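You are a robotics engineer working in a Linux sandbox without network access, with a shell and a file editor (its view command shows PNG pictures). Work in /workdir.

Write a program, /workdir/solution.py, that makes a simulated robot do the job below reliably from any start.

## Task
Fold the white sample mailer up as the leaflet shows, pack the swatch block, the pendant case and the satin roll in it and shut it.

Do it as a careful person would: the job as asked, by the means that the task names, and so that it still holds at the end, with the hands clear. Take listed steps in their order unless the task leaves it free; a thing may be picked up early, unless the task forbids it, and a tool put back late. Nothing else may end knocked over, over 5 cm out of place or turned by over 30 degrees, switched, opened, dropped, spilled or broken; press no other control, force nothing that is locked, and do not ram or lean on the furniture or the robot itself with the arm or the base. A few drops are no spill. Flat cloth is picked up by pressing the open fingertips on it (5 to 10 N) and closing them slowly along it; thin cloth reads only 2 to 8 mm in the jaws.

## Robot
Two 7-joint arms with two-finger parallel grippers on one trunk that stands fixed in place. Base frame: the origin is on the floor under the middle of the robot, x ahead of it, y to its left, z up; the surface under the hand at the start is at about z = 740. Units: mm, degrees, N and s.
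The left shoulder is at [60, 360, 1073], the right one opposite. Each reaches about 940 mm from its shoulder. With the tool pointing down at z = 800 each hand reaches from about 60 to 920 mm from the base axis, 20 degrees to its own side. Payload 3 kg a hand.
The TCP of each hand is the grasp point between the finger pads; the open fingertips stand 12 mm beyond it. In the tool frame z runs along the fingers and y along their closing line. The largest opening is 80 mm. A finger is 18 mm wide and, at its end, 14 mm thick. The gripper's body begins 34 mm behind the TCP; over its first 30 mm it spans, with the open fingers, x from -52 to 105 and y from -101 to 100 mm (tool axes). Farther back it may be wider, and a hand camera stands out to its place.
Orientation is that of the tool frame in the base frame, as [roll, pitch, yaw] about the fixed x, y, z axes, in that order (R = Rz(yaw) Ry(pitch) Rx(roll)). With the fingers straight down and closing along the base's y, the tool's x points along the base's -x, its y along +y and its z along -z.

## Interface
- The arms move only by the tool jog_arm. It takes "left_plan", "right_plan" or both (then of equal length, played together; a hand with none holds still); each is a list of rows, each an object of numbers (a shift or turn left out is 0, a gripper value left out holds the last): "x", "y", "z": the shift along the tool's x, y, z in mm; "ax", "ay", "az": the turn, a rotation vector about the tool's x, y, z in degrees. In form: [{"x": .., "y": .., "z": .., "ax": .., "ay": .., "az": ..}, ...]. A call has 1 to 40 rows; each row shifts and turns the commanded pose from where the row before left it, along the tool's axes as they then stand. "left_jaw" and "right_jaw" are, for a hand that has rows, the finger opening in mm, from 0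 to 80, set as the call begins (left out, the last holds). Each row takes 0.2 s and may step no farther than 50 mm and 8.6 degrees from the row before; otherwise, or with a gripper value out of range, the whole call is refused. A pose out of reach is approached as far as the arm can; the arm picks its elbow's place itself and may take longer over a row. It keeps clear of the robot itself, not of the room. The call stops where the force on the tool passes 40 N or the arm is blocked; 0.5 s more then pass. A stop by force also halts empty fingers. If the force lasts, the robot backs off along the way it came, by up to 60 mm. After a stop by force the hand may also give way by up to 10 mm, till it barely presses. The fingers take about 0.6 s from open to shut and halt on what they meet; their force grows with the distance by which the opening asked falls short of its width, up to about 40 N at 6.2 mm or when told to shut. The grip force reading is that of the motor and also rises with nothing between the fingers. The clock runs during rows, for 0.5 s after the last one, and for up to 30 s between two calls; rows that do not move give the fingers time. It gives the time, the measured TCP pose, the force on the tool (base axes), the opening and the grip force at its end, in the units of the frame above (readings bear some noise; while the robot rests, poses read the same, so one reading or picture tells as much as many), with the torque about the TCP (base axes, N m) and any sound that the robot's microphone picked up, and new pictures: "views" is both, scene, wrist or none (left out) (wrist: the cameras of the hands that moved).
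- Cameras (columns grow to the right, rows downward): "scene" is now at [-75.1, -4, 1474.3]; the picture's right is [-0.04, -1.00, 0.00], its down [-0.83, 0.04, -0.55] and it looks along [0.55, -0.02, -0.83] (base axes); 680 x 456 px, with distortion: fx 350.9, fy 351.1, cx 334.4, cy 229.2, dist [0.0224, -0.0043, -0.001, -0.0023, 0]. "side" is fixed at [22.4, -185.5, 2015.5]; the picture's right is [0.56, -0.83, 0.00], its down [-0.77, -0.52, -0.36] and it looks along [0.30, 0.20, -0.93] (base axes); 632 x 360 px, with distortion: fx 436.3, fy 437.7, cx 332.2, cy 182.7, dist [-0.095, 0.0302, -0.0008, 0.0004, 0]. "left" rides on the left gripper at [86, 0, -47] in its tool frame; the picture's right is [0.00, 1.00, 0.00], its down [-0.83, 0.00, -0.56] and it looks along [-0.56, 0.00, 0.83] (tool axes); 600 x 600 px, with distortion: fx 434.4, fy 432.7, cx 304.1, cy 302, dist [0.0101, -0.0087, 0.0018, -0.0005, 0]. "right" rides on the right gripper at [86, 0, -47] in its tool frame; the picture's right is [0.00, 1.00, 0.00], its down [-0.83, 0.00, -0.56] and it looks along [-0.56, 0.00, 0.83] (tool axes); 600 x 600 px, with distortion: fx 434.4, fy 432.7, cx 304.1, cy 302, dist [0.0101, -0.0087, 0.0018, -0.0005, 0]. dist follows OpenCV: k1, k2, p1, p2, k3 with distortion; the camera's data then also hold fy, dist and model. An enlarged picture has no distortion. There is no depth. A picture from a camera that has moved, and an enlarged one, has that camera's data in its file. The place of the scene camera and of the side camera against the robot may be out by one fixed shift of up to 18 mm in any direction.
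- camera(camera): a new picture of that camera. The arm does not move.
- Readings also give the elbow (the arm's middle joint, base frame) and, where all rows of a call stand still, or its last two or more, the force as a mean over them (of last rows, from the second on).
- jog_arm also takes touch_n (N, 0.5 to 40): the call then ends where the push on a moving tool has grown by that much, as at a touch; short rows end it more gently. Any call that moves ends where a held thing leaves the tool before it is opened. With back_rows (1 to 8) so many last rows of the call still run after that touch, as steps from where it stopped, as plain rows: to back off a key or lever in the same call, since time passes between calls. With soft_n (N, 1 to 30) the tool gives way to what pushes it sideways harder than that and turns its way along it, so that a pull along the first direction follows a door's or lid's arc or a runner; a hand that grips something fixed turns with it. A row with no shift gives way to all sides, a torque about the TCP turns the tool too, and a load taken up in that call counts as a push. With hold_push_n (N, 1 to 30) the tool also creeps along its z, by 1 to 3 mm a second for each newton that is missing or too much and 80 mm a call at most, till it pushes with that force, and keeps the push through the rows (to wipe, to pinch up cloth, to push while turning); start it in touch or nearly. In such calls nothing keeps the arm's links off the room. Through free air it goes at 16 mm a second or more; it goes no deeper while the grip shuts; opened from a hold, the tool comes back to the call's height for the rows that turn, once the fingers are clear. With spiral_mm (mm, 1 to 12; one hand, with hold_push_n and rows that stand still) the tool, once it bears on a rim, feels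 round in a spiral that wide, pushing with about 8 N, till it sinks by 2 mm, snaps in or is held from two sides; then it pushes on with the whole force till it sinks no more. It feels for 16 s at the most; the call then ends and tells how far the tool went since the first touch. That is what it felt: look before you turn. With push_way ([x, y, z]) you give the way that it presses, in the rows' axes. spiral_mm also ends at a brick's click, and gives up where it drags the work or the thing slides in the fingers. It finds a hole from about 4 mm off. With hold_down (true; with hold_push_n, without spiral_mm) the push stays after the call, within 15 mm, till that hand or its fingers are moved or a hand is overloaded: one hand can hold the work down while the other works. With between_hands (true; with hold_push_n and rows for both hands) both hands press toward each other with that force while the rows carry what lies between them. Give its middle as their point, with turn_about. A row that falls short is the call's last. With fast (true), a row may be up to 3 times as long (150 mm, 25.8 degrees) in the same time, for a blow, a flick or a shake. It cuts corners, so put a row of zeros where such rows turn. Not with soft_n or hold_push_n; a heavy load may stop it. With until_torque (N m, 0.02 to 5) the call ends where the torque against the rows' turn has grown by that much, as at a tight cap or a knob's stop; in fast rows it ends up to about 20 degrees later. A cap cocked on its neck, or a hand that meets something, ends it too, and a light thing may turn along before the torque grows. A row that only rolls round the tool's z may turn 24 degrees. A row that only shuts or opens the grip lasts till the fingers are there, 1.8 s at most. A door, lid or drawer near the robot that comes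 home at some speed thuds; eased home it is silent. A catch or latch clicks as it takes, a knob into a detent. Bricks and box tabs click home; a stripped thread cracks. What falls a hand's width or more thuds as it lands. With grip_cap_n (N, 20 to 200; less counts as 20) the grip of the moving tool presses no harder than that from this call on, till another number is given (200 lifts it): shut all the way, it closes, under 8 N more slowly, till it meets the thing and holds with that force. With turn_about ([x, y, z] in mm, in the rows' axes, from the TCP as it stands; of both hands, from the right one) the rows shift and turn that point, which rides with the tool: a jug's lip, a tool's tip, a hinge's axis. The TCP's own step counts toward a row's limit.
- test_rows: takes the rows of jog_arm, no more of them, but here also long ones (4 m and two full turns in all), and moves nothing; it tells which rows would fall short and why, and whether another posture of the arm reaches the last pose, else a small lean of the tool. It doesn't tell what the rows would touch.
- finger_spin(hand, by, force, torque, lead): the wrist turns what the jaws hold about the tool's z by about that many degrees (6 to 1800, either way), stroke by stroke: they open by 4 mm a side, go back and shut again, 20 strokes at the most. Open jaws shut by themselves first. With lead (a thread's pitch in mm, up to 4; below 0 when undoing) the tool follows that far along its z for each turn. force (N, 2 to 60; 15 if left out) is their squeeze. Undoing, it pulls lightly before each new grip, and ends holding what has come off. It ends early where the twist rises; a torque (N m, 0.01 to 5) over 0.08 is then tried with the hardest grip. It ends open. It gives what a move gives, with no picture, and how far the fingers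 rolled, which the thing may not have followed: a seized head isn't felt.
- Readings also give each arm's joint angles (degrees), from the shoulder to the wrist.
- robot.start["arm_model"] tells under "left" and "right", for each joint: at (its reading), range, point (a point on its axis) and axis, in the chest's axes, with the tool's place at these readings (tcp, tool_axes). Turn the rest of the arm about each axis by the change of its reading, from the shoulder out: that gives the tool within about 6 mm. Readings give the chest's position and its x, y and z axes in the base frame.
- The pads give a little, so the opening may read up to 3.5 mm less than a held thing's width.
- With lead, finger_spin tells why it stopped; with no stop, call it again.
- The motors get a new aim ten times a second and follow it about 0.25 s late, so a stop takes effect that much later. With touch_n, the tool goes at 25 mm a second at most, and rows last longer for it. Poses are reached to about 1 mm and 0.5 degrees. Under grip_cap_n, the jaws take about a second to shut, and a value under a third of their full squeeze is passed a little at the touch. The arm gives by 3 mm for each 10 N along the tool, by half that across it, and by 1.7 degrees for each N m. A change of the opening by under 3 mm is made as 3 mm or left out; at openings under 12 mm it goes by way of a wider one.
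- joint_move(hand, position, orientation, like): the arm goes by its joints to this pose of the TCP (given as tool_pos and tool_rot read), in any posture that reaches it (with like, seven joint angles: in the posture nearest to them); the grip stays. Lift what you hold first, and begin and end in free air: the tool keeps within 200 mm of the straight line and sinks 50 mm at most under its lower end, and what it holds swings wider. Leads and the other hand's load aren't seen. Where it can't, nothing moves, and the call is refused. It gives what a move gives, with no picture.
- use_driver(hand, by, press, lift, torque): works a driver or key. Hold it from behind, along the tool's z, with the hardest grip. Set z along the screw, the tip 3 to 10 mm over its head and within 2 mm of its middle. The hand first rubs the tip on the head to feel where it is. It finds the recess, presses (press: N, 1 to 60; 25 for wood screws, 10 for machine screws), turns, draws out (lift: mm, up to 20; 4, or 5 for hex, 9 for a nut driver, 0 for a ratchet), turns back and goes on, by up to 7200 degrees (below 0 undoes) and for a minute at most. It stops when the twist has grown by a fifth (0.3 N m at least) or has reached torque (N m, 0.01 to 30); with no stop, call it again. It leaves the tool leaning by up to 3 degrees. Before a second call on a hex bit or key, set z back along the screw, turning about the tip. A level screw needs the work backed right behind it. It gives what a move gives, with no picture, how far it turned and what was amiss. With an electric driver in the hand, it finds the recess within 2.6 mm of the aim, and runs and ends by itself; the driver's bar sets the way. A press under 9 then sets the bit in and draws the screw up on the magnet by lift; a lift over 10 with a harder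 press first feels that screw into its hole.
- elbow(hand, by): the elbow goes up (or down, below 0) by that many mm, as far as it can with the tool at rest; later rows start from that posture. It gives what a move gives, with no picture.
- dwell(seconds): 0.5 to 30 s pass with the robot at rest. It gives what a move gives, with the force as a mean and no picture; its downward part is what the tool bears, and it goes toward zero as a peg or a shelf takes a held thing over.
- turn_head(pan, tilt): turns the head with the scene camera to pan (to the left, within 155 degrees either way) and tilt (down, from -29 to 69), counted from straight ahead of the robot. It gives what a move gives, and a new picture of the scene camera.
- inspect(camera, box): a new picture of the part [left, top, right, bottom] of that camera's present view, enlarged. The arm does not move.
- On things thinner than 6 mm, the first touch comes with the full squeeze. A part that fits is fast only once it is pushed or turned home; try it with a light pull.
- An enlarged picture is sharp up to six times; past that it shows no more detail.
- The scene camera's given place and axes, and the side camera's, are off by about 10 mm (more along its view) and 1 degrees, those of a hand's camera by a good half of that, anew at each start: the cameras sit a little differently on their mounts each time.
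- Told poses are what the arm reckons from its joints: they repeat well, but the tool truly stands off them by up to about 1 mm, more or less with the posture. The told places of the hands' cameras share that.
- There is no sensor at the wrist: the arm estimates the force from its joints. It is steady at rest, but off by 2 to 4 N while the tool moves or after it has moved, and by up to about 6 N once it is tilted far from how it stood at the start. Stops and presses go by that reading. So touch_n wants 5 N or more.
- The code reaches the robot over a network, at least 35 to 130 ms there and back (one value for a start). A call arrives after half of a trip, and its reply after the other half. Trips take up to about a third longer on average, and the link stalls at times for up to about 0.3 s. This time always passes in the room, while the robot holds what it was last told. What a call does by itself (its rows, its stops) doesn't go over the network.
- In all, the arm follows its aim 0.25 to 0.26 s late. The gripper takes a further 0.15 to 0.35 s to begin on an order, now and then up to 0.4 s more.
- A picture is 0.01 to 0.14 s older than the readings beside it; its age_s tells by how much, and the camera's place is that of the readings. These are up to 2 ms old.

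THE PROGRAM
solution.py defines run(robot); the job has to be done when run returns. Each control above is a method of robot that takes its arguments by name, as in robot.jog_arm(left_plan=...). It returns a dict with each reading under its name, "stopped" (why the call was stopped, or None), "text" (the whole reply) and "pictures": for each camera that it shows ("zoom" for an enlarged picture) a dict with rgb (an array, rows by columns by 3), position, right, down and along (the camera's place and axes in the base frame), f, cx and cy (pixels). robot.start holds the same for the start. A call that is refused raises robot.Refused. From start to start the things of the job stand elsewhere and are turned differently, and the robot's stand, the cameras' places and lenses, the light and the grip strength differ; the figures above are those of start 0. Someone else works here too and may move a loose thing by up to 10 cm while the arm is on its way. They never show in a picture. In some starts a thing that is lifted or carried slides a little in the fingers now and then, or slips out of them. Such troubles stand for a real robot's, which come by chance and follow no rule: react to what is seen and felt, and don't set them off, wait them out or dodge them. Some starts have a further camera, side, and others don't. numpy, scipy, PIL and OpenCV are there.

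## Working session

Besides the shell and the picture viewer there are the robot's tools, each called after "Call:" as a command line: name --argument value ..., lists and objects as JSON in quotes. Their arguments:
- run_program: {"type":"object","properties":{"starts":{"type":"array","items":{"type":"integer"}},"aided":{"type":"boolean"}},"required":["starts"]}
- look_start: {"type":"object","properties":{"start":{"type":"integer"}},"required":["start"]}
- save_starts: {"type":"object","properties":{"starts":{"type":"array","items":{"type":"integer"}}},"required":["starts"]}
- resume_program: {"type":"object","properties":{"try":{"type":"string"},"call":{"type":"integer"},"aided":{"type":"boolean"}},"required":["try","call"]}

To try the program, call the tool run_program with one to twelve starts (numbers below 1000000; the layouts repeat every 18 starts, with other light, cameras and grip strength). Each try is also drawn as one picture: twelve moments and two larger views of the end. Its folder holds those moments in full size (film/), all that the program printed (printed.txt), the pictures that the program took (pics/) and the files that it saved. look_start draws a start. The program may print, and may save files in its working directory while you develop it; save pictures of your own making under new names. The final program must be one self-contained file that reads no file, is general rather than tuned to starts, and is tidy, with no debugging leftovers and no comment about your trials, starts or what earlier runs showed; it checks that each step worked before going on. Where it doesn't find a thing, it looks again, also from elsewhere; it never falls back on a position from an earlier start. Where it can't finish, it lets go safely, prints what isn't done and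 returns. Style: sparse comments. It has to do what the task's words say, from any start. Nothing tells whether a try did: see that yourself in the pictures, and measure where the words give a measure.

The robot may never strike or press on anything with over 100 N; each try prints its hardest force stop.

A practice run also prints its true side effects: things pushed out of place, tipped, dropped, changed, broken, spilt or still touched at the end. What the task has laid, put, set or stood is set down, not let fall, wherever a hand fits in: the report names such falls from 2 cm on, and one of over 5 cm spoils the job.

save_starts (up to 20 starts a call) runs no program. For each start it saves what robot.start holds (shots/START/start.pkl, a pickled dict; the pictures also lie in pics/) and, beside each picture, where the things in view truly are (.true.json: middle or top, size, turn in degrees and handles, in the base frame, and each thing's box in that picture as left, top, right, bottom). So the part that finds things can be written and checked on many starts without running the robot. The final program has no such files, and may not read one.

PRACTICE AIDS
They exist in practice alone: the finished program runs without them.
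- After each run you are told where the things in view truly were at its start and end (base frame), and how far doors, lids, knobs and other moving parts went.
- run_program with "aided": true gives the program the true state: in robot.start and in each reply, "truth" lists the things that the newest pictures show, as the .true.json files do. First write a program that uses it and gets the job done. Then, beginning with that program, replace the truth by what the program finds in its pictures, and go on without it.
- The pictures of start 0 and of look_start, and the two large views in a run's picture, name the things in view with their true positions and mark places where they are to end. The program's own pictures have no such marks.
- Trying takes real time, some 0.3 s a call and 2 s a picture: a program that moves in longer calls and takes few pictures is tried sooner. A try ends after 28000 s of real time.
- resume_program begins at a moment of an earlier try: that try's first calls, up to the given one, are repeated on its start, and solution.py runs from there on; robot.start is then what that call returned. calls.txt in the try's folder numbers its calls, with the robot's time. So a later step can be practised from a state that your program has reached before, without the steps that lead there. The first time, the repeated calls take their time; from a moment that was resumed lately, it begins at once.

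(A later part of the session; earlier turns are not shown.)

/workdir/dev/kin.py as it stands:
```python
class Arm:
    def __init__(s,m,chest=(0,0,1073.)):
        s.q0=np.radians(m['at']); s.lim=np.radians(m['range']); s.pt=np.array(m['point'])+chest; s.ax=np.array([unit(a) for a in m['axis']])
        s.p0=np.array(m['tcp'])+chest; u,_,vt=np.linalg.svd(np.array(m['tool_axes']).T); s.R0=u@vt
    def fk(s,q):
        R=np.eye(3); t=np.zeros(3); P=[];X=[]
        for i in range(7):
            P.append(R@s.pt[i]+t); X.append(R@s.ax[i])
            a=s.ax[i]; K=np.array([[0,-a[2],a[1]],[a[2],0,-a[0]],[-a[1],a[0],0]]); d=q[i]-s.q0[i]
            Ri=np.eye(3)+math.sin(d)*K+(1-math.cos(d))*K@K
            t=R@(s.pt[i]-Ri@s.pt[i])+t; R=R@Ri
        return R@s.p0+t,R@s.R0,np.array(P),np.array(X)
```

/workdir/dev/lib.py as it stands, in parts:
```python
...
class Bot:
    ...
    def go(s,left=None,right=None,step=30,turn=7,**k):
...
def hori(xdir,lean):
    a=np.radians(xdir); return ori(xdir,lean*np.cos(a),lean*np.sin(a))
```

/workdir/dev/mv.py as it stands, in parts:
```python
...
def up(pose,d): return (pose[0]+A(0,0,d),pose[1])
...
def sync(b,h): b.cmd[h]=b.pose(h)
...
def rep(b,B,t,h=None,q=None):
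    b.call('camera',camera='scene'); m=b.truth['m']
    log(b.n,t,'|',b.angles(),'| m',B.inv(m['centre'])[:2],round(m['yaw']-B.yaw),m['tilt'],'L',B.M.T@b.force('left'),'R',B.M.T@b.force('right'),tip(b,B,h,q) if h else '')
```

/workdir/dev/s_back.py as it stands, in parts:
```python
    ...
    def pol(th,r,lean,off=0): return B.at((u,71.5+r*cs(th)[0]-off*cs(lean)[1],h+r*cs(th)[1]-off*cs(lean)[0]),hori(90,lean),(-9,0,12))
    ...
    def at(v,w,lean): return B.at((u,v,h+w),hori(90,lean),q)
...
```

```bash
cd /workdir; ls; ls dev runs | head -100; cat dev/mk.sh; cat dev/lib.py; cat dev/mv.py
```

```text
__pycache__
dev
pics
runs
shots
solution.py
start0
dev:
e1.py
e10.py
e11.py
e12.py
e13.py
e14.py
e15.py
e2.py
e3.py
e4.py
e5.py
e6.py
e7.py
e8.py
e9.py
geo.py
kin.py
lib.py
mk.sh
model.py
mv.py
s_back.py
s_front.py
s_side.py
t1.py
t2.py
t3.py
t4.py
t5.py
t6.py
viz.py

runs:
002_start0
003_start6
004_start6
005_start6
006_start6
007_start6
008_start6
009_start6
010_start6
011_start5
012_start5
013_start5
014_start5
015_start5
016_start5
017_start4
018_start3
019_start3
020_start3
020_start6
021_start3
022_start4
023_start3
024_start3
025_start3
026_start3
027_start3
028_start3
029_start3
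030_start3
031_start3
032_start3
033_start3
034_start3
035_start3
#!/bin/bash
cd /workdir/dev; cat lib.py kin.py model.py mv.py "$@" | sed 's/^def run(robot)/def main(robot)/' > ../solution.py
cat >> ../solution.py <<'F'
def run(robot):
    try: main(robot)
    except Halt: pass
F
python3 -m py_compile ../solution.py
import numpy as np, json, math
from scipy.spatial.transform import Rotation as Rot
np.set_printoptions(precision=1, suppress=True, linewidth=200)
A=lambda *a: np.array(a,float)
def unit(v):
    v=np.asarray(v,float); return v/np.linalg.norm(v)
def rotv(axis,deg): return Rot.from_rotvec(unit(axis)*np.radians(deg)).as_matrix()
def frame(z,x=None,y=None):
    z=unit(z)
    if x is not None:
        x=np.asarray(x,float); x=unit(x-z*(x@z)); y=np.cross(z,x)
    else:
        y=np.asarray(y,float); y=unit(y-z*(y@z)); x=np.cross(y,z)
    return np.column_stack([x,y,z])
SH={'back wall':'B','front wall':'F','lid':'lid','tuck flap':'tuck'}
for a,c in (('left','L'),('right','R')):
    SH.update({a+' back ear':c+'be',a+' front ear':c+'fe',a+' outer wall':c+'o',a+' wall top':c+'t',a+' inner wall':c+'i',a+' lid wing':c+'w'})
class Halt(Exception): pass
class Bot:
    def __init__(s,robot):
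        s.r=robot; s.last=robot.start; s.truth={}; s.n=0; s.note(robot.start); s.cmd={h:s.pose(h) for h in ('left','right')}
    def halt(s):
        s.call('camera',camera='scene'); log('HALT',s.angles(),s.truth['m']['centre'],s.truth['m']['yaw']); raise Halt()
    def note(s,r):
        if 'left_tool_pos' in r: s.last=r
        for t in r.get('truth') or []: s.truth[t['name'].replace('white sample mailer','m').strip()]=dict(t,time=s.last['time'])
        return r
    def call(s,name,**k):
        s.n+=1
        return s.note(getattr(s.r,name)(**k))
    def pose(s,h):
        return np.array(s.last[h+'_tool_pos'],float),Rot.from_euler('xyz',s.last[h+'_tool_rot'],degrees=True).as_matrix()
    def force(s,h): return np.array(s.last[h+'_force'])
    def go(s,left=None,right=None,step=30,turn=7,**k):
        W={h:w for h,w in (('left',left),('right',right)) if w is not None}
        W={h:([w] if isinstance(w,tuple) else list(w)) for h,w in W.items()}
        m=max(len(w) for w in W.values())
        for h in W: W[h]=[s.cmd[h]]+W[h]+[W[h][-1]]*(m-len(W[h]))
        rows={h:[] for h in W}
        for i in range(m):
            n=1
            for h,w in W.items():
                n=max(n,math.ceil(np.linalg.norm(w[i+1][0]-w[i][0])/step-1e-6),math.ceil(np.degrees(Rot.from_matrix(w[i][1].T@w[i+1][1]).magnitude())/turn-1e-6))
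            for h,w in W.items():
                (p0,R0),(p1,R1)=w[i],w[i+1]
                rv=Rot.from_matrix(R0.T@R1).as_rotvec()/n
                for j in range(n):
                    R=R0@Rot.from_rotvec(rv*j).as_matrix()
                    d=R.T@(p1-p0)/n; a=np.degrees(rv)
                    rows[h].append(dict(x=float(d[0]),y=float(d[1]),z=float(d[2]),ax=float(a[0]),ay=float(a[1]),az=float(a[2])))
        N=len(next(iter(rows.values())))
        views=k.pop('views',None)
        for i in range(0,N,40):
            kk=dict(k)
            if views and i+40>=N: kk['views']=views
            r=s.call('jog_arm',**{h+'_plan':rows[h][i:i+40] for h in rows},**kk)
            if r['stopped']:
                if 'as much as was asked' not in r['stopped']: log('  stopped:',s.n,r['stopped'][:100]); s.halt()
                break
        for h,w in W.items():
            e=np.linalg.norm(s.pose(h)[0]-w[-1][0])
            s.cmd[h]=s.pose(h) if (r['stopped'] or e>8 or 'hold_push_n' in k) else w[-1]
            if e>15 and 'hold_push_n' not in k and not r['stopped']:
                log('  SHORT',h,round(e,1),[l for l in r['text'].split('\n') if ': [' not in l and '_' not in l.split(':')[0]])
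                if e>25: raise RuntimeError('short')
        if 'sound' in r['text'] or 'heard' in r['text']: log('  SOUND',s.n,[l for l in r['text'].split('\n') if 'sound' in l or 'heard' in l])
        return r
    def wait(s,hands,n=3,**k):
        r=s.call('jog_arm',**{h+'_plan':[dict(x=0)]*n for h in hands},**k)
        if 'hold_push_n' in k:
            for h in hands: s.cmd[h]=s.pose(h)
        return r
    def angles(s,fresh=True):
        return ' '.join(f"{SH[n[2:]]}={t['now']:.0f}" for n,t in sorted(s.truth.items()) if 'now' in t and n.startswith('m ') and abs(t['now'])>1.5 and (not fresh or t['time']>=s.last['time']-.5))
class Box:
    def __init__(s,c,yaw,z=740.):
        a=np.radians(yaw); s.yaw=yaw; s.c=A(c[0],c[1],z); s.M=np.array([[np.cos(a),-np.sin(a),0],[np.sin(a),np.cos(a),0],[0,0,1]])
    def P(s,*p): return s.c+s.M@np.array(p if len(p)==3 else p[0],float)
    def inv(s,p): return s.M.T@(np.asarray(p,float)-s.c)
    def at(s,p,R,pt=(0,0,0)):
        R=s.M@R
        return (s.P(p)-R@np.array(pt,float),R)
def tbox(b):
    m=b.truth['m']; return Box(m['centre'],m['yaw'])
U,V,W=np.eye(3)
LOG=open('log.txt','w')
def log(*a): print(*a,file=LOG,flush=True)
def report(b,tag,views='scene'):
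    if views: b.call('camera',camera=views)
    m=b.truth['m']
    log(b.n,tag,'|',b.angles(),'| m',m['centre'],m['yaw'],m['tilt'],'F',b.force('left'),b.force('right'))
def zoom(b,P,hw=60,camera='scene'):
    p=b.cam; X=np.asarray(P,float)-p['position']; z=X@p['along']
    q=A(p['f']*(X@p['right'])/z+p['cx'],p['f']*(X@p['down'])/z+p['cy'])
    return b.call('inspect',camera=camera,box=[int(max(0,q[0]-hw*1.5)),int(max(0,q[1]-hw)),int(min(679,q[0]+hw*1.5)),int(min(455,q[1]+hw))])

def tip(b,B,h,pt):
    p,R=b.pose(h); return B.inv(p+R@A(*pt))
def st(b,B,h,pt,tag):
    p,R=b.cmd[h]
    log(b.n,tag,'tip',tip(b,B,h,pt),'cmd',B.inv(p+R@A(*pt)),'F',B.M.T@b.force(h),'gap',b.last[h+'_finger_gap'])
def ori(xdir,lu=0,lv=0):
    a=np.radians(xdir); R=frame(z=-W,x=A(np.cos(a),np.sin(a),0)); l=math.hypot(lu,lv)
    return rotv(A(-lv,lu,0),l)@R if l>1e-6 else R
def hori(xdir,lean):
    a=np.radians(xdir); return ori(xdir,lean*np.cos(a),lean*np.sin(a))
def ik(a,p,R,q,it=60,pull=.15):
    q=q.copy()
    for k in range(it):
        pp,RR,P,X=a.fk(q)
        e=np.r_[(p-pp)/300,Rot.from_matrix(R@RR.T).as_rotvec()]
        J=np.vstack([np.cross(X,pp-P).T/300,X.T]); Ji=J.T@np.linalg.inv(J@J.T+1e-4*np.eye(6))
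        d=Ji@e
        if k<it-6:
            mid=a.lim.mean(1); half=(a.lim[:,1]-a.lim[:,0])/2
            g=-((q-mid)/half)**7*2; g[2]-=q[2]*.5
            d+=(np.eye(7)-Ji@J)@g*pull
        n=np.abs(d).max()
        q=np.clip(q+d*min(1,.35/max(n,1e-9)),a.lim[:,0],a.lim[:,1])
        if n<1e-4: break
    pp,RR,_,_=a.fk(q)
    return q,np.linalg.norm(p-pp)+5*np.degrees(Rot.from_matrix(R@RR.T).magnitude())
def posture(a,poses):
    best=None
    for j7 in (-170,-45,80):
        q=np.radians([20,10,0,125,0,50,j7]); Q=[]; m=1e9
        for p,R in poses:
            q,e=ik(a,p,R,q); Q.append(q); m=min(m,np.degrees(min((q-a.lim[:,0]).min(),(a.lim[:,1]-q).min()))-e)
        if best is None or m>best[0]: best=(m,Q[0])
    return best
def jmove(b,h,pose,then=()):
    m,q=posture(b.arm[h],[pose]+list(then))
    r=b.call('joint_move',hand=h,position=[float(x) for x in pose[0]],orientation=[float(x) for x in Rot.from_matrix(pose[1]).as_euler('xyz',degrees=True)],like=[float(x) for x in np.degrees(q)])
    b.cmd[h]=pose if np.linalg.norm(b.pose(h)[0]-pose[0])<4 else b.pose(h)
    if m<5 or r['stopped']: log('  jmove',h,'margin',round(m),r['stopped'],r[h+'_joint angles'])
def up(pose,d): return (pose[0]+A(0,0,d),pose[1])
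def setup(robot):
    b=Bot(robot); b.arm={h:Arm(MODEL[h]) for h in MODEL}; return b
def park(b,h):
    p,R=b.cmd[h]; s=1 if h=='left' else -1
    b.go(**{h:(A(p[0],p[1],max(p[2],1000)),R)},step=45)
    jmove(b,h,(A(380,520 if s>0 else -330,1080),frame(z=-W,x=A(-1,0,0))))
def box(b):
    b.call('camera',camera='scene'); return tbox(b)
def touch(b,B,h,p,R,pt,above=7,n=6):
    b.go(**{h:B.at(A(*p)+A(0,0,above),R,pt)})
    r=b.go(**{h:B.at(A(*p)-A(0,0,6),R,pt)},touch_n=n,step=2)
    return tip(b,B,h,pt)[2]
def way(b,h,d): return [float(x) for x in b.cmd[h][1].T@unit(d)]
def hold(b,B,h,p,R,pt=(0,0,12),n=24):
    d=-W-.33*B.M.T@unit((B.P(p)-A(60,360 if h=='left' else -360,0))*A(1,1,0))
    b.go(**{h:B.at(A(*p)+A(0,0,10),R,pt)}); f0=b.force(h)
    b.go(**{h:B.at(A(*p)-A(0,0,6),R,pt)},touch_n=6,step=2)
    b.wait([h],5,hold_push_n=n,hold_down=True,push_way=way(b,h,B.M@d)); b.bias=f0
    log('hold',B.M.T@(b.force(h)-f0))
def sync(b,h): b.cmd[h]=b.pose(h)
def lift(b,h,d):
    b.go(**{h:up(b.cmd[h],d)},step=45); sync(b,h)
def ang(b,n): return b.truth['m '+n]['now']

def unhold(b,h,d=30):
    sync(b,h); b.go(**{h:up(b.cmd[h],d)},step=15); sync(b,h)
def rep(b,B,t,h=None,q=None):
    b.call('camera',camera='scene'); m=b.truth['m']
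    log(b.n,t,'|',b.angles(),'| m',B.inv(m['centre'])[:2],round(m['yaw']-B.yaw),m['tilt'],'L',B.M.T@b.force('left'),'R',B.M.T@b.force('right'),tip(b,B,h,q) if h else '')
```

```bash
cd /workdir; cat dev/s_front.py dev/s_back.py dev/s_side.py dev/e15.py; cat dev/kin.py
```

```text
def cs(a): return np.cos(np.radians(a)),np.sin(np.radians(a))
def front(b,B):
    RL=hori(-90,-35); pt=(-6,0,12); u=40; q=(0,-14,12)
    hp=(-25,15,3)
    jmove(b,'left',B.at(A(*hp)+A(0,0,200),RL,pt),[B.at(hp,RL,pt)])
    hold(b,B,'left',hp,RL,pt,n=25)
    R=ori(0,0,1)
    jmove(b,'right',B.at((u+60,-150,150),R,q),[B.at((u,-130,0),R,q),B.at((u,-30,10),R,q)])
    b.go(right=B.at((u,-130,30),R,q),right_jaw=0)
    h=touch(b,B,'right',(u,-117,3),R,q)-3
    b.go(right=[B.at((u,-117,h+7),R,q),B.at((u,-129,h+7),R,q),B.at((u,-129,h+.4),R,q)]); f0=b.force('right')
    h+=.4
    b.go(right=B.at((u,-120,h),R,q),step=3)
    n=-(B.M.T@(b.force('right')-f0))[1]; r0=48.5-np.clip((13-n)*.35,-1,3)
    b.go(right=B.at((u,-71.5-r0,h),R,q),step=3)
    def arc(a,r,lv=0): return B.at((u,-71.5-r*cs(a)[0],h+r*cs(a)[1]),ori(0,min(12,max(0,a-45)*.3),lv),q)
    b.go(right=[arc(a,r0,1) for a in np.arange(4,46,4)]); rep(b,B,45,'right',q)
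    b.go(right=[arc(a,47-(a-50)*.1,-(a-45)*.25) for a in np.arange(50,91,8)]+[arc(a,43.5,-12) for a in np.arange(98,131,8)])
    unhold(b,'left'); b.go(left=B.at((-100,150,200),RL,pt),step=45)
    b.go(right=B.at((u,-39,10),ori(0,12,-8),q),touch_n=14,step=2); rep(b,B,'end','right',q)
    p=tip(b,B,'right',q); a0=np.degrees(np.arctan2(p[2]-h,-71.5-p[1]))
    b.go(right=[arc(a,43.5,-10) for a in np.arange(a0-4,66,-6)]+[arc(66,80,-10)]); rep(b,B,'rel')
def carry(b,B,T,u=30,wide=False):
    R=ori(0,0,-6)
    jmove(b,'right',B.at((u,-80,110),R),[T.at((u,-80,45),R)])
    b.go(right=B.at((u,-80,90),R),right_jaw=50)
    b.go(right=B.at((u,-77,44),R))
    b.wait(['right'],1,right_jaw=0,grip_cap_n=20); b.wait(['right'],4); rep(b,B,'grip'); log('gap',b.last['right_finger_gap'],b.last['right_grasp_force'])
    c=B.P(u,-77,0); d=T.P(u,-77,0); path=[]; c1=A(c[0]+10,max(c[1]+70,d[1]+60),c[2]) if wide else c; K=Box((0,0),B.yaw); K.c=c1; path=[K.at((0,0,45.5),R)]; c=c1
    for t in np.linspace(0,1,13):
        K=Box((0,0),B.yaw+(T.yaw-B.yaw)*t); K.c=c+(d-c)*t
        path.append(K.at((0,0,45.5),R))
    b.go(right=path+[T.at((u,-77,44),R)],turn=3,step=15)
    b.wait(['right'],4,right_jaw=30); b.go(right=T.at((u,-80,100),R)); rep(b,T,'moved')
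def back(b,B):
    RH=hori(-90,12); hp=(-20,-38,3)
    jmove(b,'right',B.at(A(*hp)+A(0,0,120),RH,(0,0,12)),[B.at(hp,RH,(0,0,12))])
    b.go(right=B.at(A(*hp)+A(0,0,60),RH,(0,0,12)),right_jaw=0)
    hold(b,B,'right',hp,RH,(6,0,12),n=22)
    q=(0,-14,12); R=ori(180,0,-1); u=0; h=0
    def pol(th,r,lean,off=0): return B.at((u,71.5+r*cs(th)[0]-off*cs(lean)[1],h+r*cs(th)[1]-off*cs(lean)[0]),hori(90,lean),(-9,0,12))
    jmove(b,'left',B.at((u,318,150),R,q),[B.at((u,318,0),R,q),pol(70,120,50),pol(88,43,42),pol(138,43,10)])
    b.go(left=B.at((u,300,30),R,q),left_jaw=0)
    h=touch(b,B,'left',(u,300,3),R,q)-3; log('table',h)
    b.go(left=[B.at((u,300,h+7),R,q),B.at((u,316,h+7),R,q),B.at((u,316,h+.4),R,q)]); h+=.4
    b.go(left=B.at((u,307.5,h),R,q),step=3)
    b.go(left=[B.at((u,71.5+(236-a*.16)*cs(a)[0],h+(236-a*.16)*cs(a)[1]),R,q) for a in np.arange(2,31,2)])
    b.go(left=[B.at((u,71.5+(239-a*.26)*cs(a)[0],h+(239-a*.26)*cs(a)[1]),R,q) for a in np.arange(28,9,-3)])
    b.go(left=B.at((u,314,h+40),R,q),step=3); rep(b,B,'off','left',q)
    q=(-9,0,12)
    b.go(left=[B.at((u,330,45),R,(0,-14,12)),B.at((u,335,40),hori(90,18),q),B.at((u,325,8),hori(90,18),q)])
    b.go(left=pol(6,236,18,17),step=8)
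    for a0,a1 in ((8,16),(18,30)):
        b.go(left=[pol(a,236-a*.12,min(58,18+(a-6)*2),17) for a in np.arange(a0,a1+1,2)])
    def at(v,w,lean): return B.at((u,v,h+w),hori(90,lean),q)
    b.go(left=[pol(*x) for x in ((40,213,66),(50,211,70),(60,208,74),(71,205,76))],step=12); rep(b,B,71,'left',q)
    b.go(left=[pol(*x) for x in ((70,165,76),(69,120,64),(70,80,55))],step=10); rep(b,B,70,'left',q)
    b.go(left=[at(106,74,40),at(113,68,25),at(112,45,25)],step=10); rep(b,B,'hop','left',q)
    b.go(left=[at(108,31,25),at(95,35,34)]+[pol(*x) for x in ((68,42,37),(80,42,39),(95,42,36),(110,42,30),(118,41.5,25),(124,39.5,22))],step=8); rep(b,B,124,'left',q)
    sync(b,'right'); k=(6,0,12)
    b.go(right=[B.at((-20,-40,14),hori(-90,16),k),B.at((-20,-46,40),hori(-90,28),k),B.at((-20,-62,62),hori(-90,42),k),B.at((-20,-115,64),hori(-90,42),k)],step=8); sync(b,'right'); rep(b,B,'out','left',q)
    b.go(right=[B.at((0,-105,25),hori(-90,22),q),B.at((0,-90,11),hori(-90,21),q),B.at((0,-75.5,10),hori(-90,21),q)],step=10); rep(b,B,'stop','left',q)
    b.go(left=[pol(a,40,22-(a-124)*.4) for a in np.arange(126,156,2)],touch_n=20); rep(b,B,'end','left',q)
    p=tip(b,B,'left',q); a0=np.degrees(np.arctan2(p[2]-h,p[1]-71.5))
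    b.go(left=[pol(a,41,min(42,14+(140-a)*.6)) for a in np.arange(a0-4,68,-4)]+[B.at((u,150,50),hori(90,42),q),B.at((u,220,150),hori(90,20),q)]); rep(b,B,'rel')
    b.go(right=[B.at((0,-110,20),hori(-90,21),q),B.at((0,-140,120),hori(-90,10),q)]); rep(b,B,'free','left',q)
def sori(s,xd,lu=0,lv=0): return ori(xd if s>0 else 180-xd,s*lu,lv)
def ear_path(s,back):
    k=1 if back else -1
    P=[(215,-42,60,0,25,0),(215,-42,23,0,25,0),(165,-42,23,0,25,0),(162,-8,23,0,22,0),(151,18,22,-25,15,0),(133,38,19,-60,8,0),(112,47,15,-90,0,0),(88,45,12,-90,0,0),(68,33,12,-90,0,-6),(60,22,12,-90,0,-13),(58,16,12,-90,0,-15)]
    P+=[(60,24,12,-90,0,-12),(72,38,12,-90,0,-4),(92,46,12,-90,0,0),(118,48,14,-90,0,0),(135,48,14,-90,0,0),(135,48,75,-90,0,0),(108,48,75,-90,0,0),(108,48,45,-90,0,0),(108,48,75,-90,0,0)]
    return [((s*u,k*(71.5-d),w),sori(s,xd,lu,lv) if back else sori(s,-90),(0,s*47,12)) for u,d,w,xd,lu,lv in P]
def hand(s): return 'right' if s>0 else 'left'
def brace(b,B,s):
    h=hand(-s); R=sori(s,-90,-20); p=(-s*98,0,3); q=(0,s*14,12)
    jmove(b,h,B.at((-s*130,-20,150),R,q),[B.at(p,R,q)])
    b.go(**{h:B.at((-s*98,0,70),R,q),h+'_jaw':0})
    hold(b,B,h,p,R,q,n=24)
def ears(b,B,s):
    h=hand(s)
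    for back in (1,0):
        P=[B.at(*x) for x in ear_path(s,back)]
        if back: jmove(b,h,B.at((s*230,100,130),sori(s,0,20),(0,s*47,12)),P)
        b.go(**{h:P[:3],h+'_jaw':80}); rep(b,B,'ear',h,(0,s*47,12))
        for i,j in ((3,5),(5,7),(7,11),(11,18),(18,19),(19,20)):
            b.go(**{h:P[i:j]},step=10); rep(b,B,j,h,(0,s*47,12))
def run(robot):
    b=setup(robot); back(b,box(b))
    B=box(b); park(b,"left")
    T=Box((430,220),-90); carry(b,B,T)
    B=box(b); brace(b,B,1); ears(b,B,1)
class Arm:
    def __init__(s,m,chest=(0,0,1073.)):
        s.q0=np.radians(m['at']); s.lim=np.radians(m['range']); s.pt=np.array(m['point'])+chest; s.ax=np.array([unit(a) for a in m['axis']])
        s.p0=np.array(m['tcp'])+chest; u,_,vt=np.linalg.svd(np.array(m['tool_axes']).T); s.R0=u@vt
    def fk(s,q):
        R=np.eye(3); t=np.zeros(3); P=[];X=[]
        for i in range(7):
            P.append(R@s.pt[i]+t); X.append(R@s.ax[i])
            a=s.ax[i]; K=np.array([[0,-a[2],a[1]],[a[2],0,-a[0]],[-a[1],a[0],0]]); d=q[i]-s.q0[i]
            Ri=np.eye(3)+math.sin(d)*K+(1-math.cos(d))*K@K
            t=R@(s.pt[i]-Ri@s.pt[i])+t; R=R@Ri
        return R@s.p0+t,R@s.R0,np.array(P),np.array(X)
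```

```bash
cd /workdir; cat dev/geo.py; cat runs/035_start3/log.txt; cat runs/035_start3/printed.txt; ls runs/035_start3 runs/035_start3/film; cat dev/viz.py
```

```text
# local clearance + IK model (development only)
import pickle, cv2, sys
src=open('/workdir/dev/lib.py').read().replace("LOG=open('log.txt','w')","LOG=sys.stdout")
exec(src); exec(open('/workdir/dev/kin.py').read())
M0=pickle.load(open('/workdir/shots/0/start.pkl','rb'))['arm_model']
ARM={h:Arm(M0[h]) for h in M0}
def ik(h,p,R,q=None,it=60,pull=.15):
    a=ARM[h]; q=(a.q0.copy() if q is None else q.copy())
    for k in range(it):
        pp,RR,P,X=a.fk(q)
        e=np.r_[(p-pp)/300,Rot.from_matrix(R@RR.T).as_rotvec()]
        J=np.vstack([np.cross(X,pp-P).T/300,X.T]); Ji=J.T@np.linalg.inv(J@J.T+1e-4*np.eye(6))
        d=Ji@e
        if k<it-6:
            mid=a.lim.mean(1); half=(a.lim[:,1]-a.lim[:,0])/2
            g=-((q-mid)/half)**7*2; g[2]-=q[2]*.5
            d+=(np.eye(7)-Ji@J)@g*pull
        n=np.abs(d).max()
        q=np.clip(q+d*min(1,.35/max(n,1e-9)),a.lim[:,0],a.lim[:,1])
        if n<1e-4: break
    pp,RR,_,_=a.fk(q)
    return q,np.linalg.norm(p-pp)+5*np.degrees(Rot.from_matrix(R@RR.T).magnitude())
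def ikbest(h,p,R):
    best=None
    for j7 in (-170,-45,80):
        q=ARM[h].q0.copy(); q[6]=np.radians(j7); q,e=ik(h,p,R,q)
        m=margin(h,q)
        if best is None or (e>1,-m)<(best[1]>1,-best[2]): best=(q,e,m)
    return best
def margin(h,q): l=ARM[h].lim; return np.degrees(min((q-l[:,0]).min(),(l[:,1]-q).min()))
def caps(h,q):
    p,R,P,X=ARM[h].fk(q); w=P[5]; e=P[3]; f=X[4]*np.sign(X[4]@(w-e)); y=X[5]*(-1 if h=='left' else 1)
    return [(P[0],P[2],65),(P[2],e,65),(w-f*384,w-f*220,62),(w-f*200+y*60,w+y*82,42),(w+y*40,w+y*82,50),(w,p-R[:,2]*207,48),(p-R[:,2]*150,p-R[:,2]*245,45)]
def cap_pts(c,n=8):
    return np.vstack([np.linspace(a,b,n) for a,b,r in c]),np.concatenate([[r]*n for a,b,r in c])
def armarm(ql,qr):
    a,ra=cap_pts(caps('left',ql)); b,rb=cap_pts(caps('right',qr))
    return (np.linalg.norm(a[:,None]-b[None],axis=2)-ra[:,None]-rb[None]).min()
def hand_boxes(g):
    B=[('body',(-20,20),(-101,101),(-60,-34)),('body',(-28,28),(-101,101),(-110,-60)),('cam',(74,109),(-17,17),(-83,-46)),('stalk',(28,80),(-10,10),(-90,-66)),('bbox',(-52,-28),(-20,20),(-82,-43)),('wrist',(-40,40),(-40,40),(-250,-108))]
    for s in (1,-1):
        B+=[('tip',(-9,9),tuple(sorted((s*g/2,s*(g/2+14)))),(-6,12)),('fing',(-10,10),tuple(sorted((s*(g/2+2),s*(g/2+19)))),(-15,-6)),('fing',(-10,10),tuple(sorted((s*(g/2+2),s*(g/2+25)))),(-35,-15))]
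    return [(n,A(*[np.mean(r) for r in (x,y,z)]),A(*[(r[1]-r[0])/2 for r in (x,y,z)])) for n,x,y,z in B]
CORN=np.array([[i,j,k] for i in(-1,1) for j in(-1,1) for k in(-1,1)],float)
def sdf(P,c,h):
    d=np.abs(P-c)-h; return np.linalg.norm(np.maximum(d,0),axis=1)+np.minimum(d.max(1),0)
def hand_pts(g):
    out=[]
    for n,c,h in hand_boxes(g):
        ax=[np.linspace(-k,k,max(2,int(2*k/12)+1)) for k in h]
        G=np.stack(np.meshgrid(*ax),-1).reshape(-1,3); out.append(c+G[(np.abs(np.abs(G)-h)<1e-6).any(1)])
    return np.vstack(out)
def hand_vs(pose,g,P,skip=()):
    p,R=pose; Q=(P-p)@R
    return min((sdf(Q,c,h).min(),n) for n,c,h in hand_boxes(g) if n not in skip)
def hand_table(pose,g,z=740,skip=('tip',)):
    p,R=pose
    return min((((c+CORN*h)@R.T+p)[:,2].min()-z,n) for n,c,h in hand_boxes(g) if n not in skip)
def hand_hand(a,ga,b,gb): return hand_vs(a,ga,hand_pts(gb)@b[1].T+b[0])
# panels: name -> parent, hinge point, axis, polygon (flat coordinates)
def mir(P,su=1,sv=1): return [(u*su,v*sv) for u,v in P]
EAR=[(104.7,73.6),(167,73.7),(171.3,78),(171.3,106),(146,118.5),(104.7,122)]
WING=[(97.3,257),(140.5,241.5),(140.5,185.5),(133,168),(125,153),(118,141),(111,133),(103,128),(97.3,127)]
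def rc(u0,u1,v0,v1): return [(u0,v0),(u1,v0),(u1,v1),(u0,v1)]
PAN={'base':(None,None,None,rc(-108,108,-71.5,71.5)),'F':('base',(0,-71.5),-U,rc(-104.7,104.7,-123.5,-71.5)),'B':('base',(0,71.5),U,rc(-104.7,104.7,71.5,124.3)),
 'lid':('B',(0,124.3),U,rc(-97.3,97.3,124.3,263.5)),'tuck':('lid',(0,263.5),U,rc(-92,92,263.5,310))}
for c,s in (('R',1),('L',-1)):
    PAN.update({c+'fe':('F',(s*104.7,0),-s*V,mir(EAR,s,-1)),c+'be':('B',(s*104.7,0),-s*V,mir(EAR,s)),c+'w':('lid',(s*97.3,0),-s*V,mir(WING,s)),
     c+'o':('base',(s*108,0),-s*V,mir(rc(108,161,-72.7,72.7),s)),c+'t':(c+'o',(s*161,0),-s*V,mir(rc(161,168,-70,70),s)),c+'i':(c+'t',(s*168,0),-s*V,mir([(168,-69),(218,-66),(218,66),(168,69)],s))})
def xf(n,ang):
    par,h,ax,_=PAN[n]
    if par is None: return np.eye(3),np.zeros(3)
    R0,t0=xf(par,ang); R=rotv(ax,ang.get(n,0)); h=A(*h,1.5)
    return R0@R,R0@(h-R@h)+t0
def mp(n,ang,u,v,w=1.5): R,t=xf(n,ang); return R@A(u,v,w)+t
def _samp(poly,s=5):
    P=np.array(poly,float); out=[np.linspace(a,b,int(np.linalg.norm(b-a)/s)+2) for a,b in zip(P,np.roll(P,-1,0))]
    G=np.stack(np.meshgrid(np.arange(P[:,0].min(),P[:,0].max(),9),np.arange(P[:,1].min(),P[:,1].max(),9)),-1).reshape(-1,2)
    G=G[[cv2.pointPolygonTest(P.astype(np.float32),tuple(map(float,g)),False)>0 for g in G]]
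    Q=np.vstack(out+[G]); return np.c_[Q,np.full(len(Q),1.5)]
SAMP={n:_samp(PAN[n][3]) for n in PAN}
def card_pts(B,ang):
    o={}
    for n in PAN:
        R,t=xf(n,ang); o[n]=(SAMP[n]@R.T+t)@B.M.T+B.c
    return o
def hand_card(pose,g,C,skip=('tip',)):
    d,n=min((hand_vs(pose,g,P,skip),n) for n,P in C.items()); return d[0]-1.5,d[1]+'/'+n
def arm_card(h,q,C):
    a,r=cap_pts(caps(h,q)); P=np.vstack(list(C.values()))[::3]
    return (np.linalg.norm(a[:,None]-P[None],axis=2)-r[:,None]).min()
PLACES=[(330,180),(430,200),(545,290),(510,260),(420,290)]
def check(tag,yaw,ang,L=None,Rr=None,places=PLACES):
    # L,Rr: (point,R,toolpoint,gap) in box frame
    s=tag+' '; B=Box((400,200),yaw); C=card_pts(B,ang); H={h:x for h,x in (('left',L),('right',Rr)) if x}
    for h,x in H.items():
        P=B.at(*x[:3]); s+='| %s tab %.0f %s card %.0f %s '%(h[0],*hand_table(P,x[3]),*hand_card(P,x[3],C))
    if len(H)==2: s+='| hh %.0f %s '%hand_hand(B.at(*L[:3]),L[3],B.at(*Rr[:3]),Rr[3])
    for c in places:
        B=Box(c,yaw); Q={h:ikbest(h,*B.at(*x[:3])) for h,x in H.items()}
        s+='\n    '+str(c)+' '.join(f" {h[0]} {np.degrees(q).round().astype(int)} {'OUT %.0f'%e if e>1 else ''} card {arm_card(h,q,card_pts(B,ang)):.0f}" for h,(q,e,m) in Q.items())
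        if len(H)==2: s+=' aa %.0f'%armarm(Q['left'][0],Q['right'][0])
    print(s)
LAY=[(375,82,-62),(381,93,-75),(439,222,-123),(355,95,-101),(510,163,-108),(424,171,-112),(379,141,-79),(420,278,-95),(387,131,-116),(466,50,-101),(397,76,-79),(411,187,-75),(392,53,-113),(392,124,-78),(397,158,-80),(325,29,-87),(457,211,-110),(546,253,-38)]
def seq(B,steps,verbose=False):
    # steps: list of (ang,{hand:(p,R,pt,gap)}); returns worst margins
    res=dict(lim=1e9,aa=1e9,hh=1e9,card=1e9,tab=1e9,arm=1e9); Q={}
    for h in ('left','right'):
        P=[B.at(*s[1][h][:3]) for s in steps if h in s[1]]
        if not P: continue
        best=None
        for j7 in (-170,-45,80):
            q=np.radians([20,10,0,125,0,50,j7]); qs=[]; m=1e9
            for p in P:
                q,e=ik(h,*p,q,it=40); qs.append(q); m=min(m,margin(h,q)-e)
            if best is None or m>best[0]: best=(m,qs)
        Q[h]=iter(best[1]); res['lim']=min(res['lim'],best[0]); res['lim'+h[0]]=best[0]
    for ang,H in steps:
        C=card_pts(B,ang); q={h:next(Q[h]) for h in H}; o=''
        for h,x in H.items():
            P=B.at(*x[:3]); t=hand_table(P,x[3]); c=hand_card(P,x[3],C); ac=arm_card(h,q[h],C)
            res['tab']=min(res['tab'],t[0]); res['card']=min(res['card'],c[0]); res['arm']=min(res['arm'],ac)
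            o+=f' {h[0]} {np.degrees(q[h]).round().astype(int)} tab {t[0]:.0f} {t[1]} card {c[0]:.0f} {c[1]} arm {ac:.0f}|'
        if len(H)==2:
            hh=hand_hand(B.at(*H['left'][:3]),H['left'][3],B.at(*H['right'][:3]),H['right'][3]); aa=armarm(q['left'],q['right'])
            res['hh']=min(res['hh'],hh[0]); res['aa']=min(res['aa'],aa); o+=f' hh {hh[0]:.0f} {hh[1]} aa {aa:.0f}'
        if verbose: print('   ',{k:round(v) for k,v in ang.items()},o)
    return ' '.join(f'{k} {v:.0f}' for k,v in res.items() if v<1e8)
def armarm_(a,b):
    return np.linalg.norm(np.linspace(a[0],a[1],12)[:,None]-np.linspace(b[0],b[1],12)[None],axis=2).min()-a[2]-b[2]
_aa=armarm
def hand_arm(h,q,ho,qo):
    p,R,_,_=ARM[h].fk(q); a,r=cap_pts(caps(ho,qo)); Q=(a-p)@R
    return min((sdf(Q,c,hh)-r).min() for n,c,hh in hand_boxes(80) if n!='wrist')
def armarm(ql,qr): return min(_aa(ql,qr),hand_arm('left',ql,'right',qr),hand_arm('right',qr,'left',ql))
hold [ 0.   2.7 24. ]
table 0.1815965775707582
16 off | F=76 lid=6 | m [0. 0.] 0 0 L [-0.8 -1.6  0.2] R [ 0.2  1.1 23. ] [  0.3 314.1  39.6]
22 71 | B=54 F=76 lid=21 | m [ 0.3 -1. ] 0 0 L [2.  2.1 1.3] R [-0.4 -1.1 24. ] [ -0.4 139.7 193.2]
24 70 | B=63 F=76 lid=14 | m [ 0.3 -1. ] 0 0 L [0.5 4.1 0.6] R [-0.4 -0.4 24. ] [ -0.4 101.   74.3]
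26 hop | B=64 F=76 lid=21 | m [ 0.3 -1. ] 0 0 L [-3.2  2.6  0.8] R [-0.3 -0.8 24.1] [  0.8 114.2  45.2]
28 124 | B=120 F=76 lid=-4 | m [ 0.3 -1. ] 0 0 L [-0.9  6.5  7.3] R [-0.4 -0.  23.9] [ 0.8 52.6 35.1]
  stopped: 29 stopped in row 2 (right hand): the force on the tool passed its limit at 40 N (the readings are from
HALT B=93 F=76 lid=11 [424.0, 146.0, 741.0] -15.0
runs/035_start3:
calls.txt
film
film.png
log.txt
pics
printed.txt
solution.py

runs/035_start3/film:
00_47s.png
01_47s.png
02_53s.png
03_59s.png
04_68s.png
05_71s.png
06_84s.png
07_84s.png
08_87s.png
09_90s.png
10_94s.png
11_94s.png
import numpy as np, json, cv2, glob
from PIL import Image
def load(f):
    d=json.load(open(f.replace('.png','.json'))); d={k:(np.array(v) if isinstance(v,list) else v) for k,v in d.items()}; d['rgb']=np.array(Image.open(f).convert('RGB')); return d
def project(p,X):
    X=np.asarray(X,float)-p['position']; z=X@p['along']; x=X@p['right']/z; y=X@p['down']/z
    if 'dist' in p:
        k1,k2,p1,p2,k3=p['dist']; r=x*x+y*y; g=1+k1*r+k2*r*r+k3*r**3
        x,y=x*g+2*p1*x*y+p2*(r+2*x*x),y*g+p1*(r+2*y*y)+2*p2*x*y
    return np.stack([p['f']*x+p['cx'],p.get('fy',p['f'])*y+p['cy']],-1)
def rect(p,c,u,v,ur,vr,s):
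    U,V=np.meshgrid(np.arange(ur[0],ur[1],1/s),np.arange(vr[1],vr[0],-1/s))
    q=project(p,c+U[...,None]*u+V[...,None]*v).astype(np.float32)
    return cv2.remap(p['rgb'],q[...,0],q[...,1],cv2.INTER_CUBIC)
```

View /workdir/start0/pics/000_scene.png

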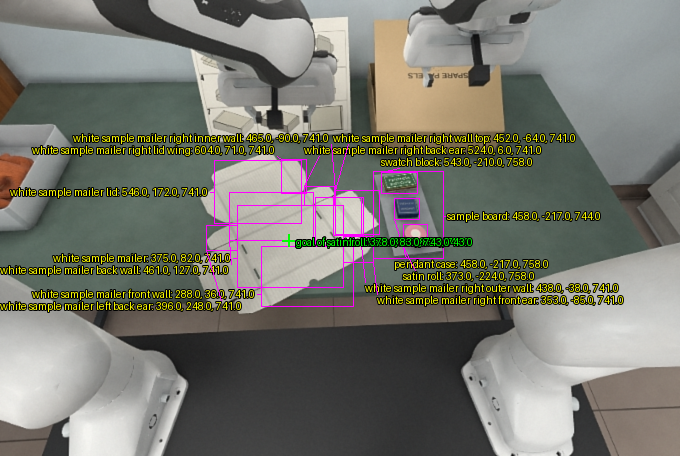

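```bash
cd /workdir; cat runs/035_start3/calls.txt | tail -12 | cut -c1-400; ls runs/035_start3/pics | tail; python3 -c "
from PIL import Image
im=[Image.open('runs/035_start3/film/'+f) for f in ('09_90s.png','10_94s.png')]
print(im[0].size)
o=Image.new('RGB',(im[0].width*2,im[0].height))
for i,m in enumerate(im): o.paste(m,(i*m.width,0))
o.save('pics/a.png')"
```

```text
50 78.0 s jog_arm
51 80.0 s jog_arm
52 83.8 s jog_arm
53 83.8 s camera
54 87.2 s jog_arm
55 87.2 s camera
56 89.6 s jog_arm
57 89.7 s camera
58 93.0 s jog_arm
59 93.1 s camera
60 94.0 s jog_arm
61 94.1 s camera
068_scene.json
068_scene.png
070_scene.json
070_scene.png
072_scene.json
072_scene.png
074_scene.json
074_scene.png
076_scene.json
076_scene.png
(640, 400)
```

View /workdir/pics/a.png

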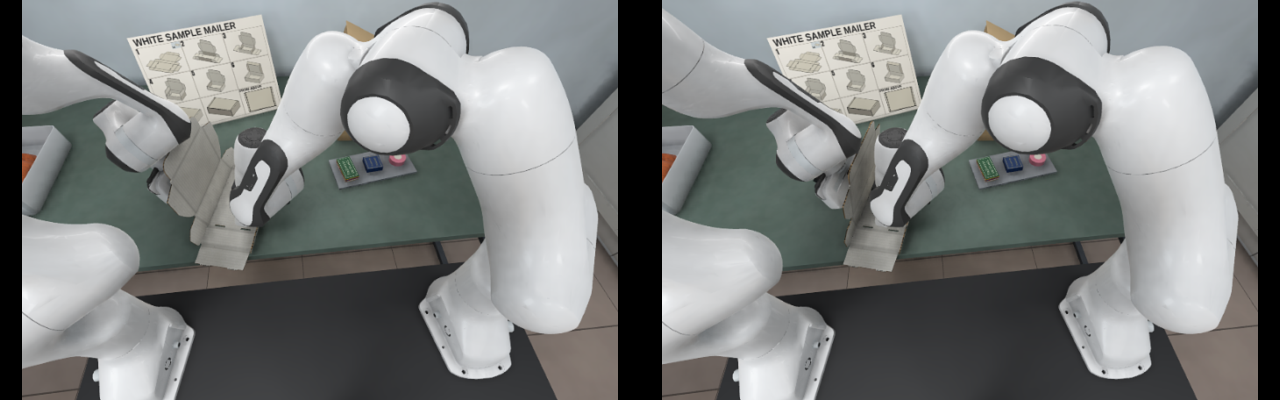

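```bash
cd /workdir; python3 - <<'E'
s=open('dev/s_back.py').read()
old=s[s.index("    sync(b,'right'); k=(6,0,12)"):s.index("    b.go(right=[B.at((0,-105,25)")]
new="""    b.go(left=pol(127,39,21),step=2); rep(b,B,127,'left',q)
    b.go(left=up(b.cmd['left'],-2.5),step=1); rep(b,B,'down','left',q)
    sync(b,'right'); k=(6,0,12)
    b.go(right=up(b.cmd['right'],14),step=3); sync(b,'right'); rep(b,B,'unload','left',q)
    b.go(right=[B.at((-20,-46,40),hori(-90,28),k),B.at((-20,-62,62),hori(-90,42),k),B.at((-20,-115,64),hori(-90,42),k)],step=8); sync(b,'right'); rep(b,B,'out','left',q)
"""
s=s.replace(old,new).replace("pol(a,40,22-(a-124)*.4) for a in np.arange(126,156,2)","pol(a,38,22-(a-124)*.4) for a in np.arange(132,156,2)")
open('dev/s_back.py','w').write(s)
E
dev/mk.sh s_front.py s_back.py s_side.py e15.py
```

```text
(no output)
```

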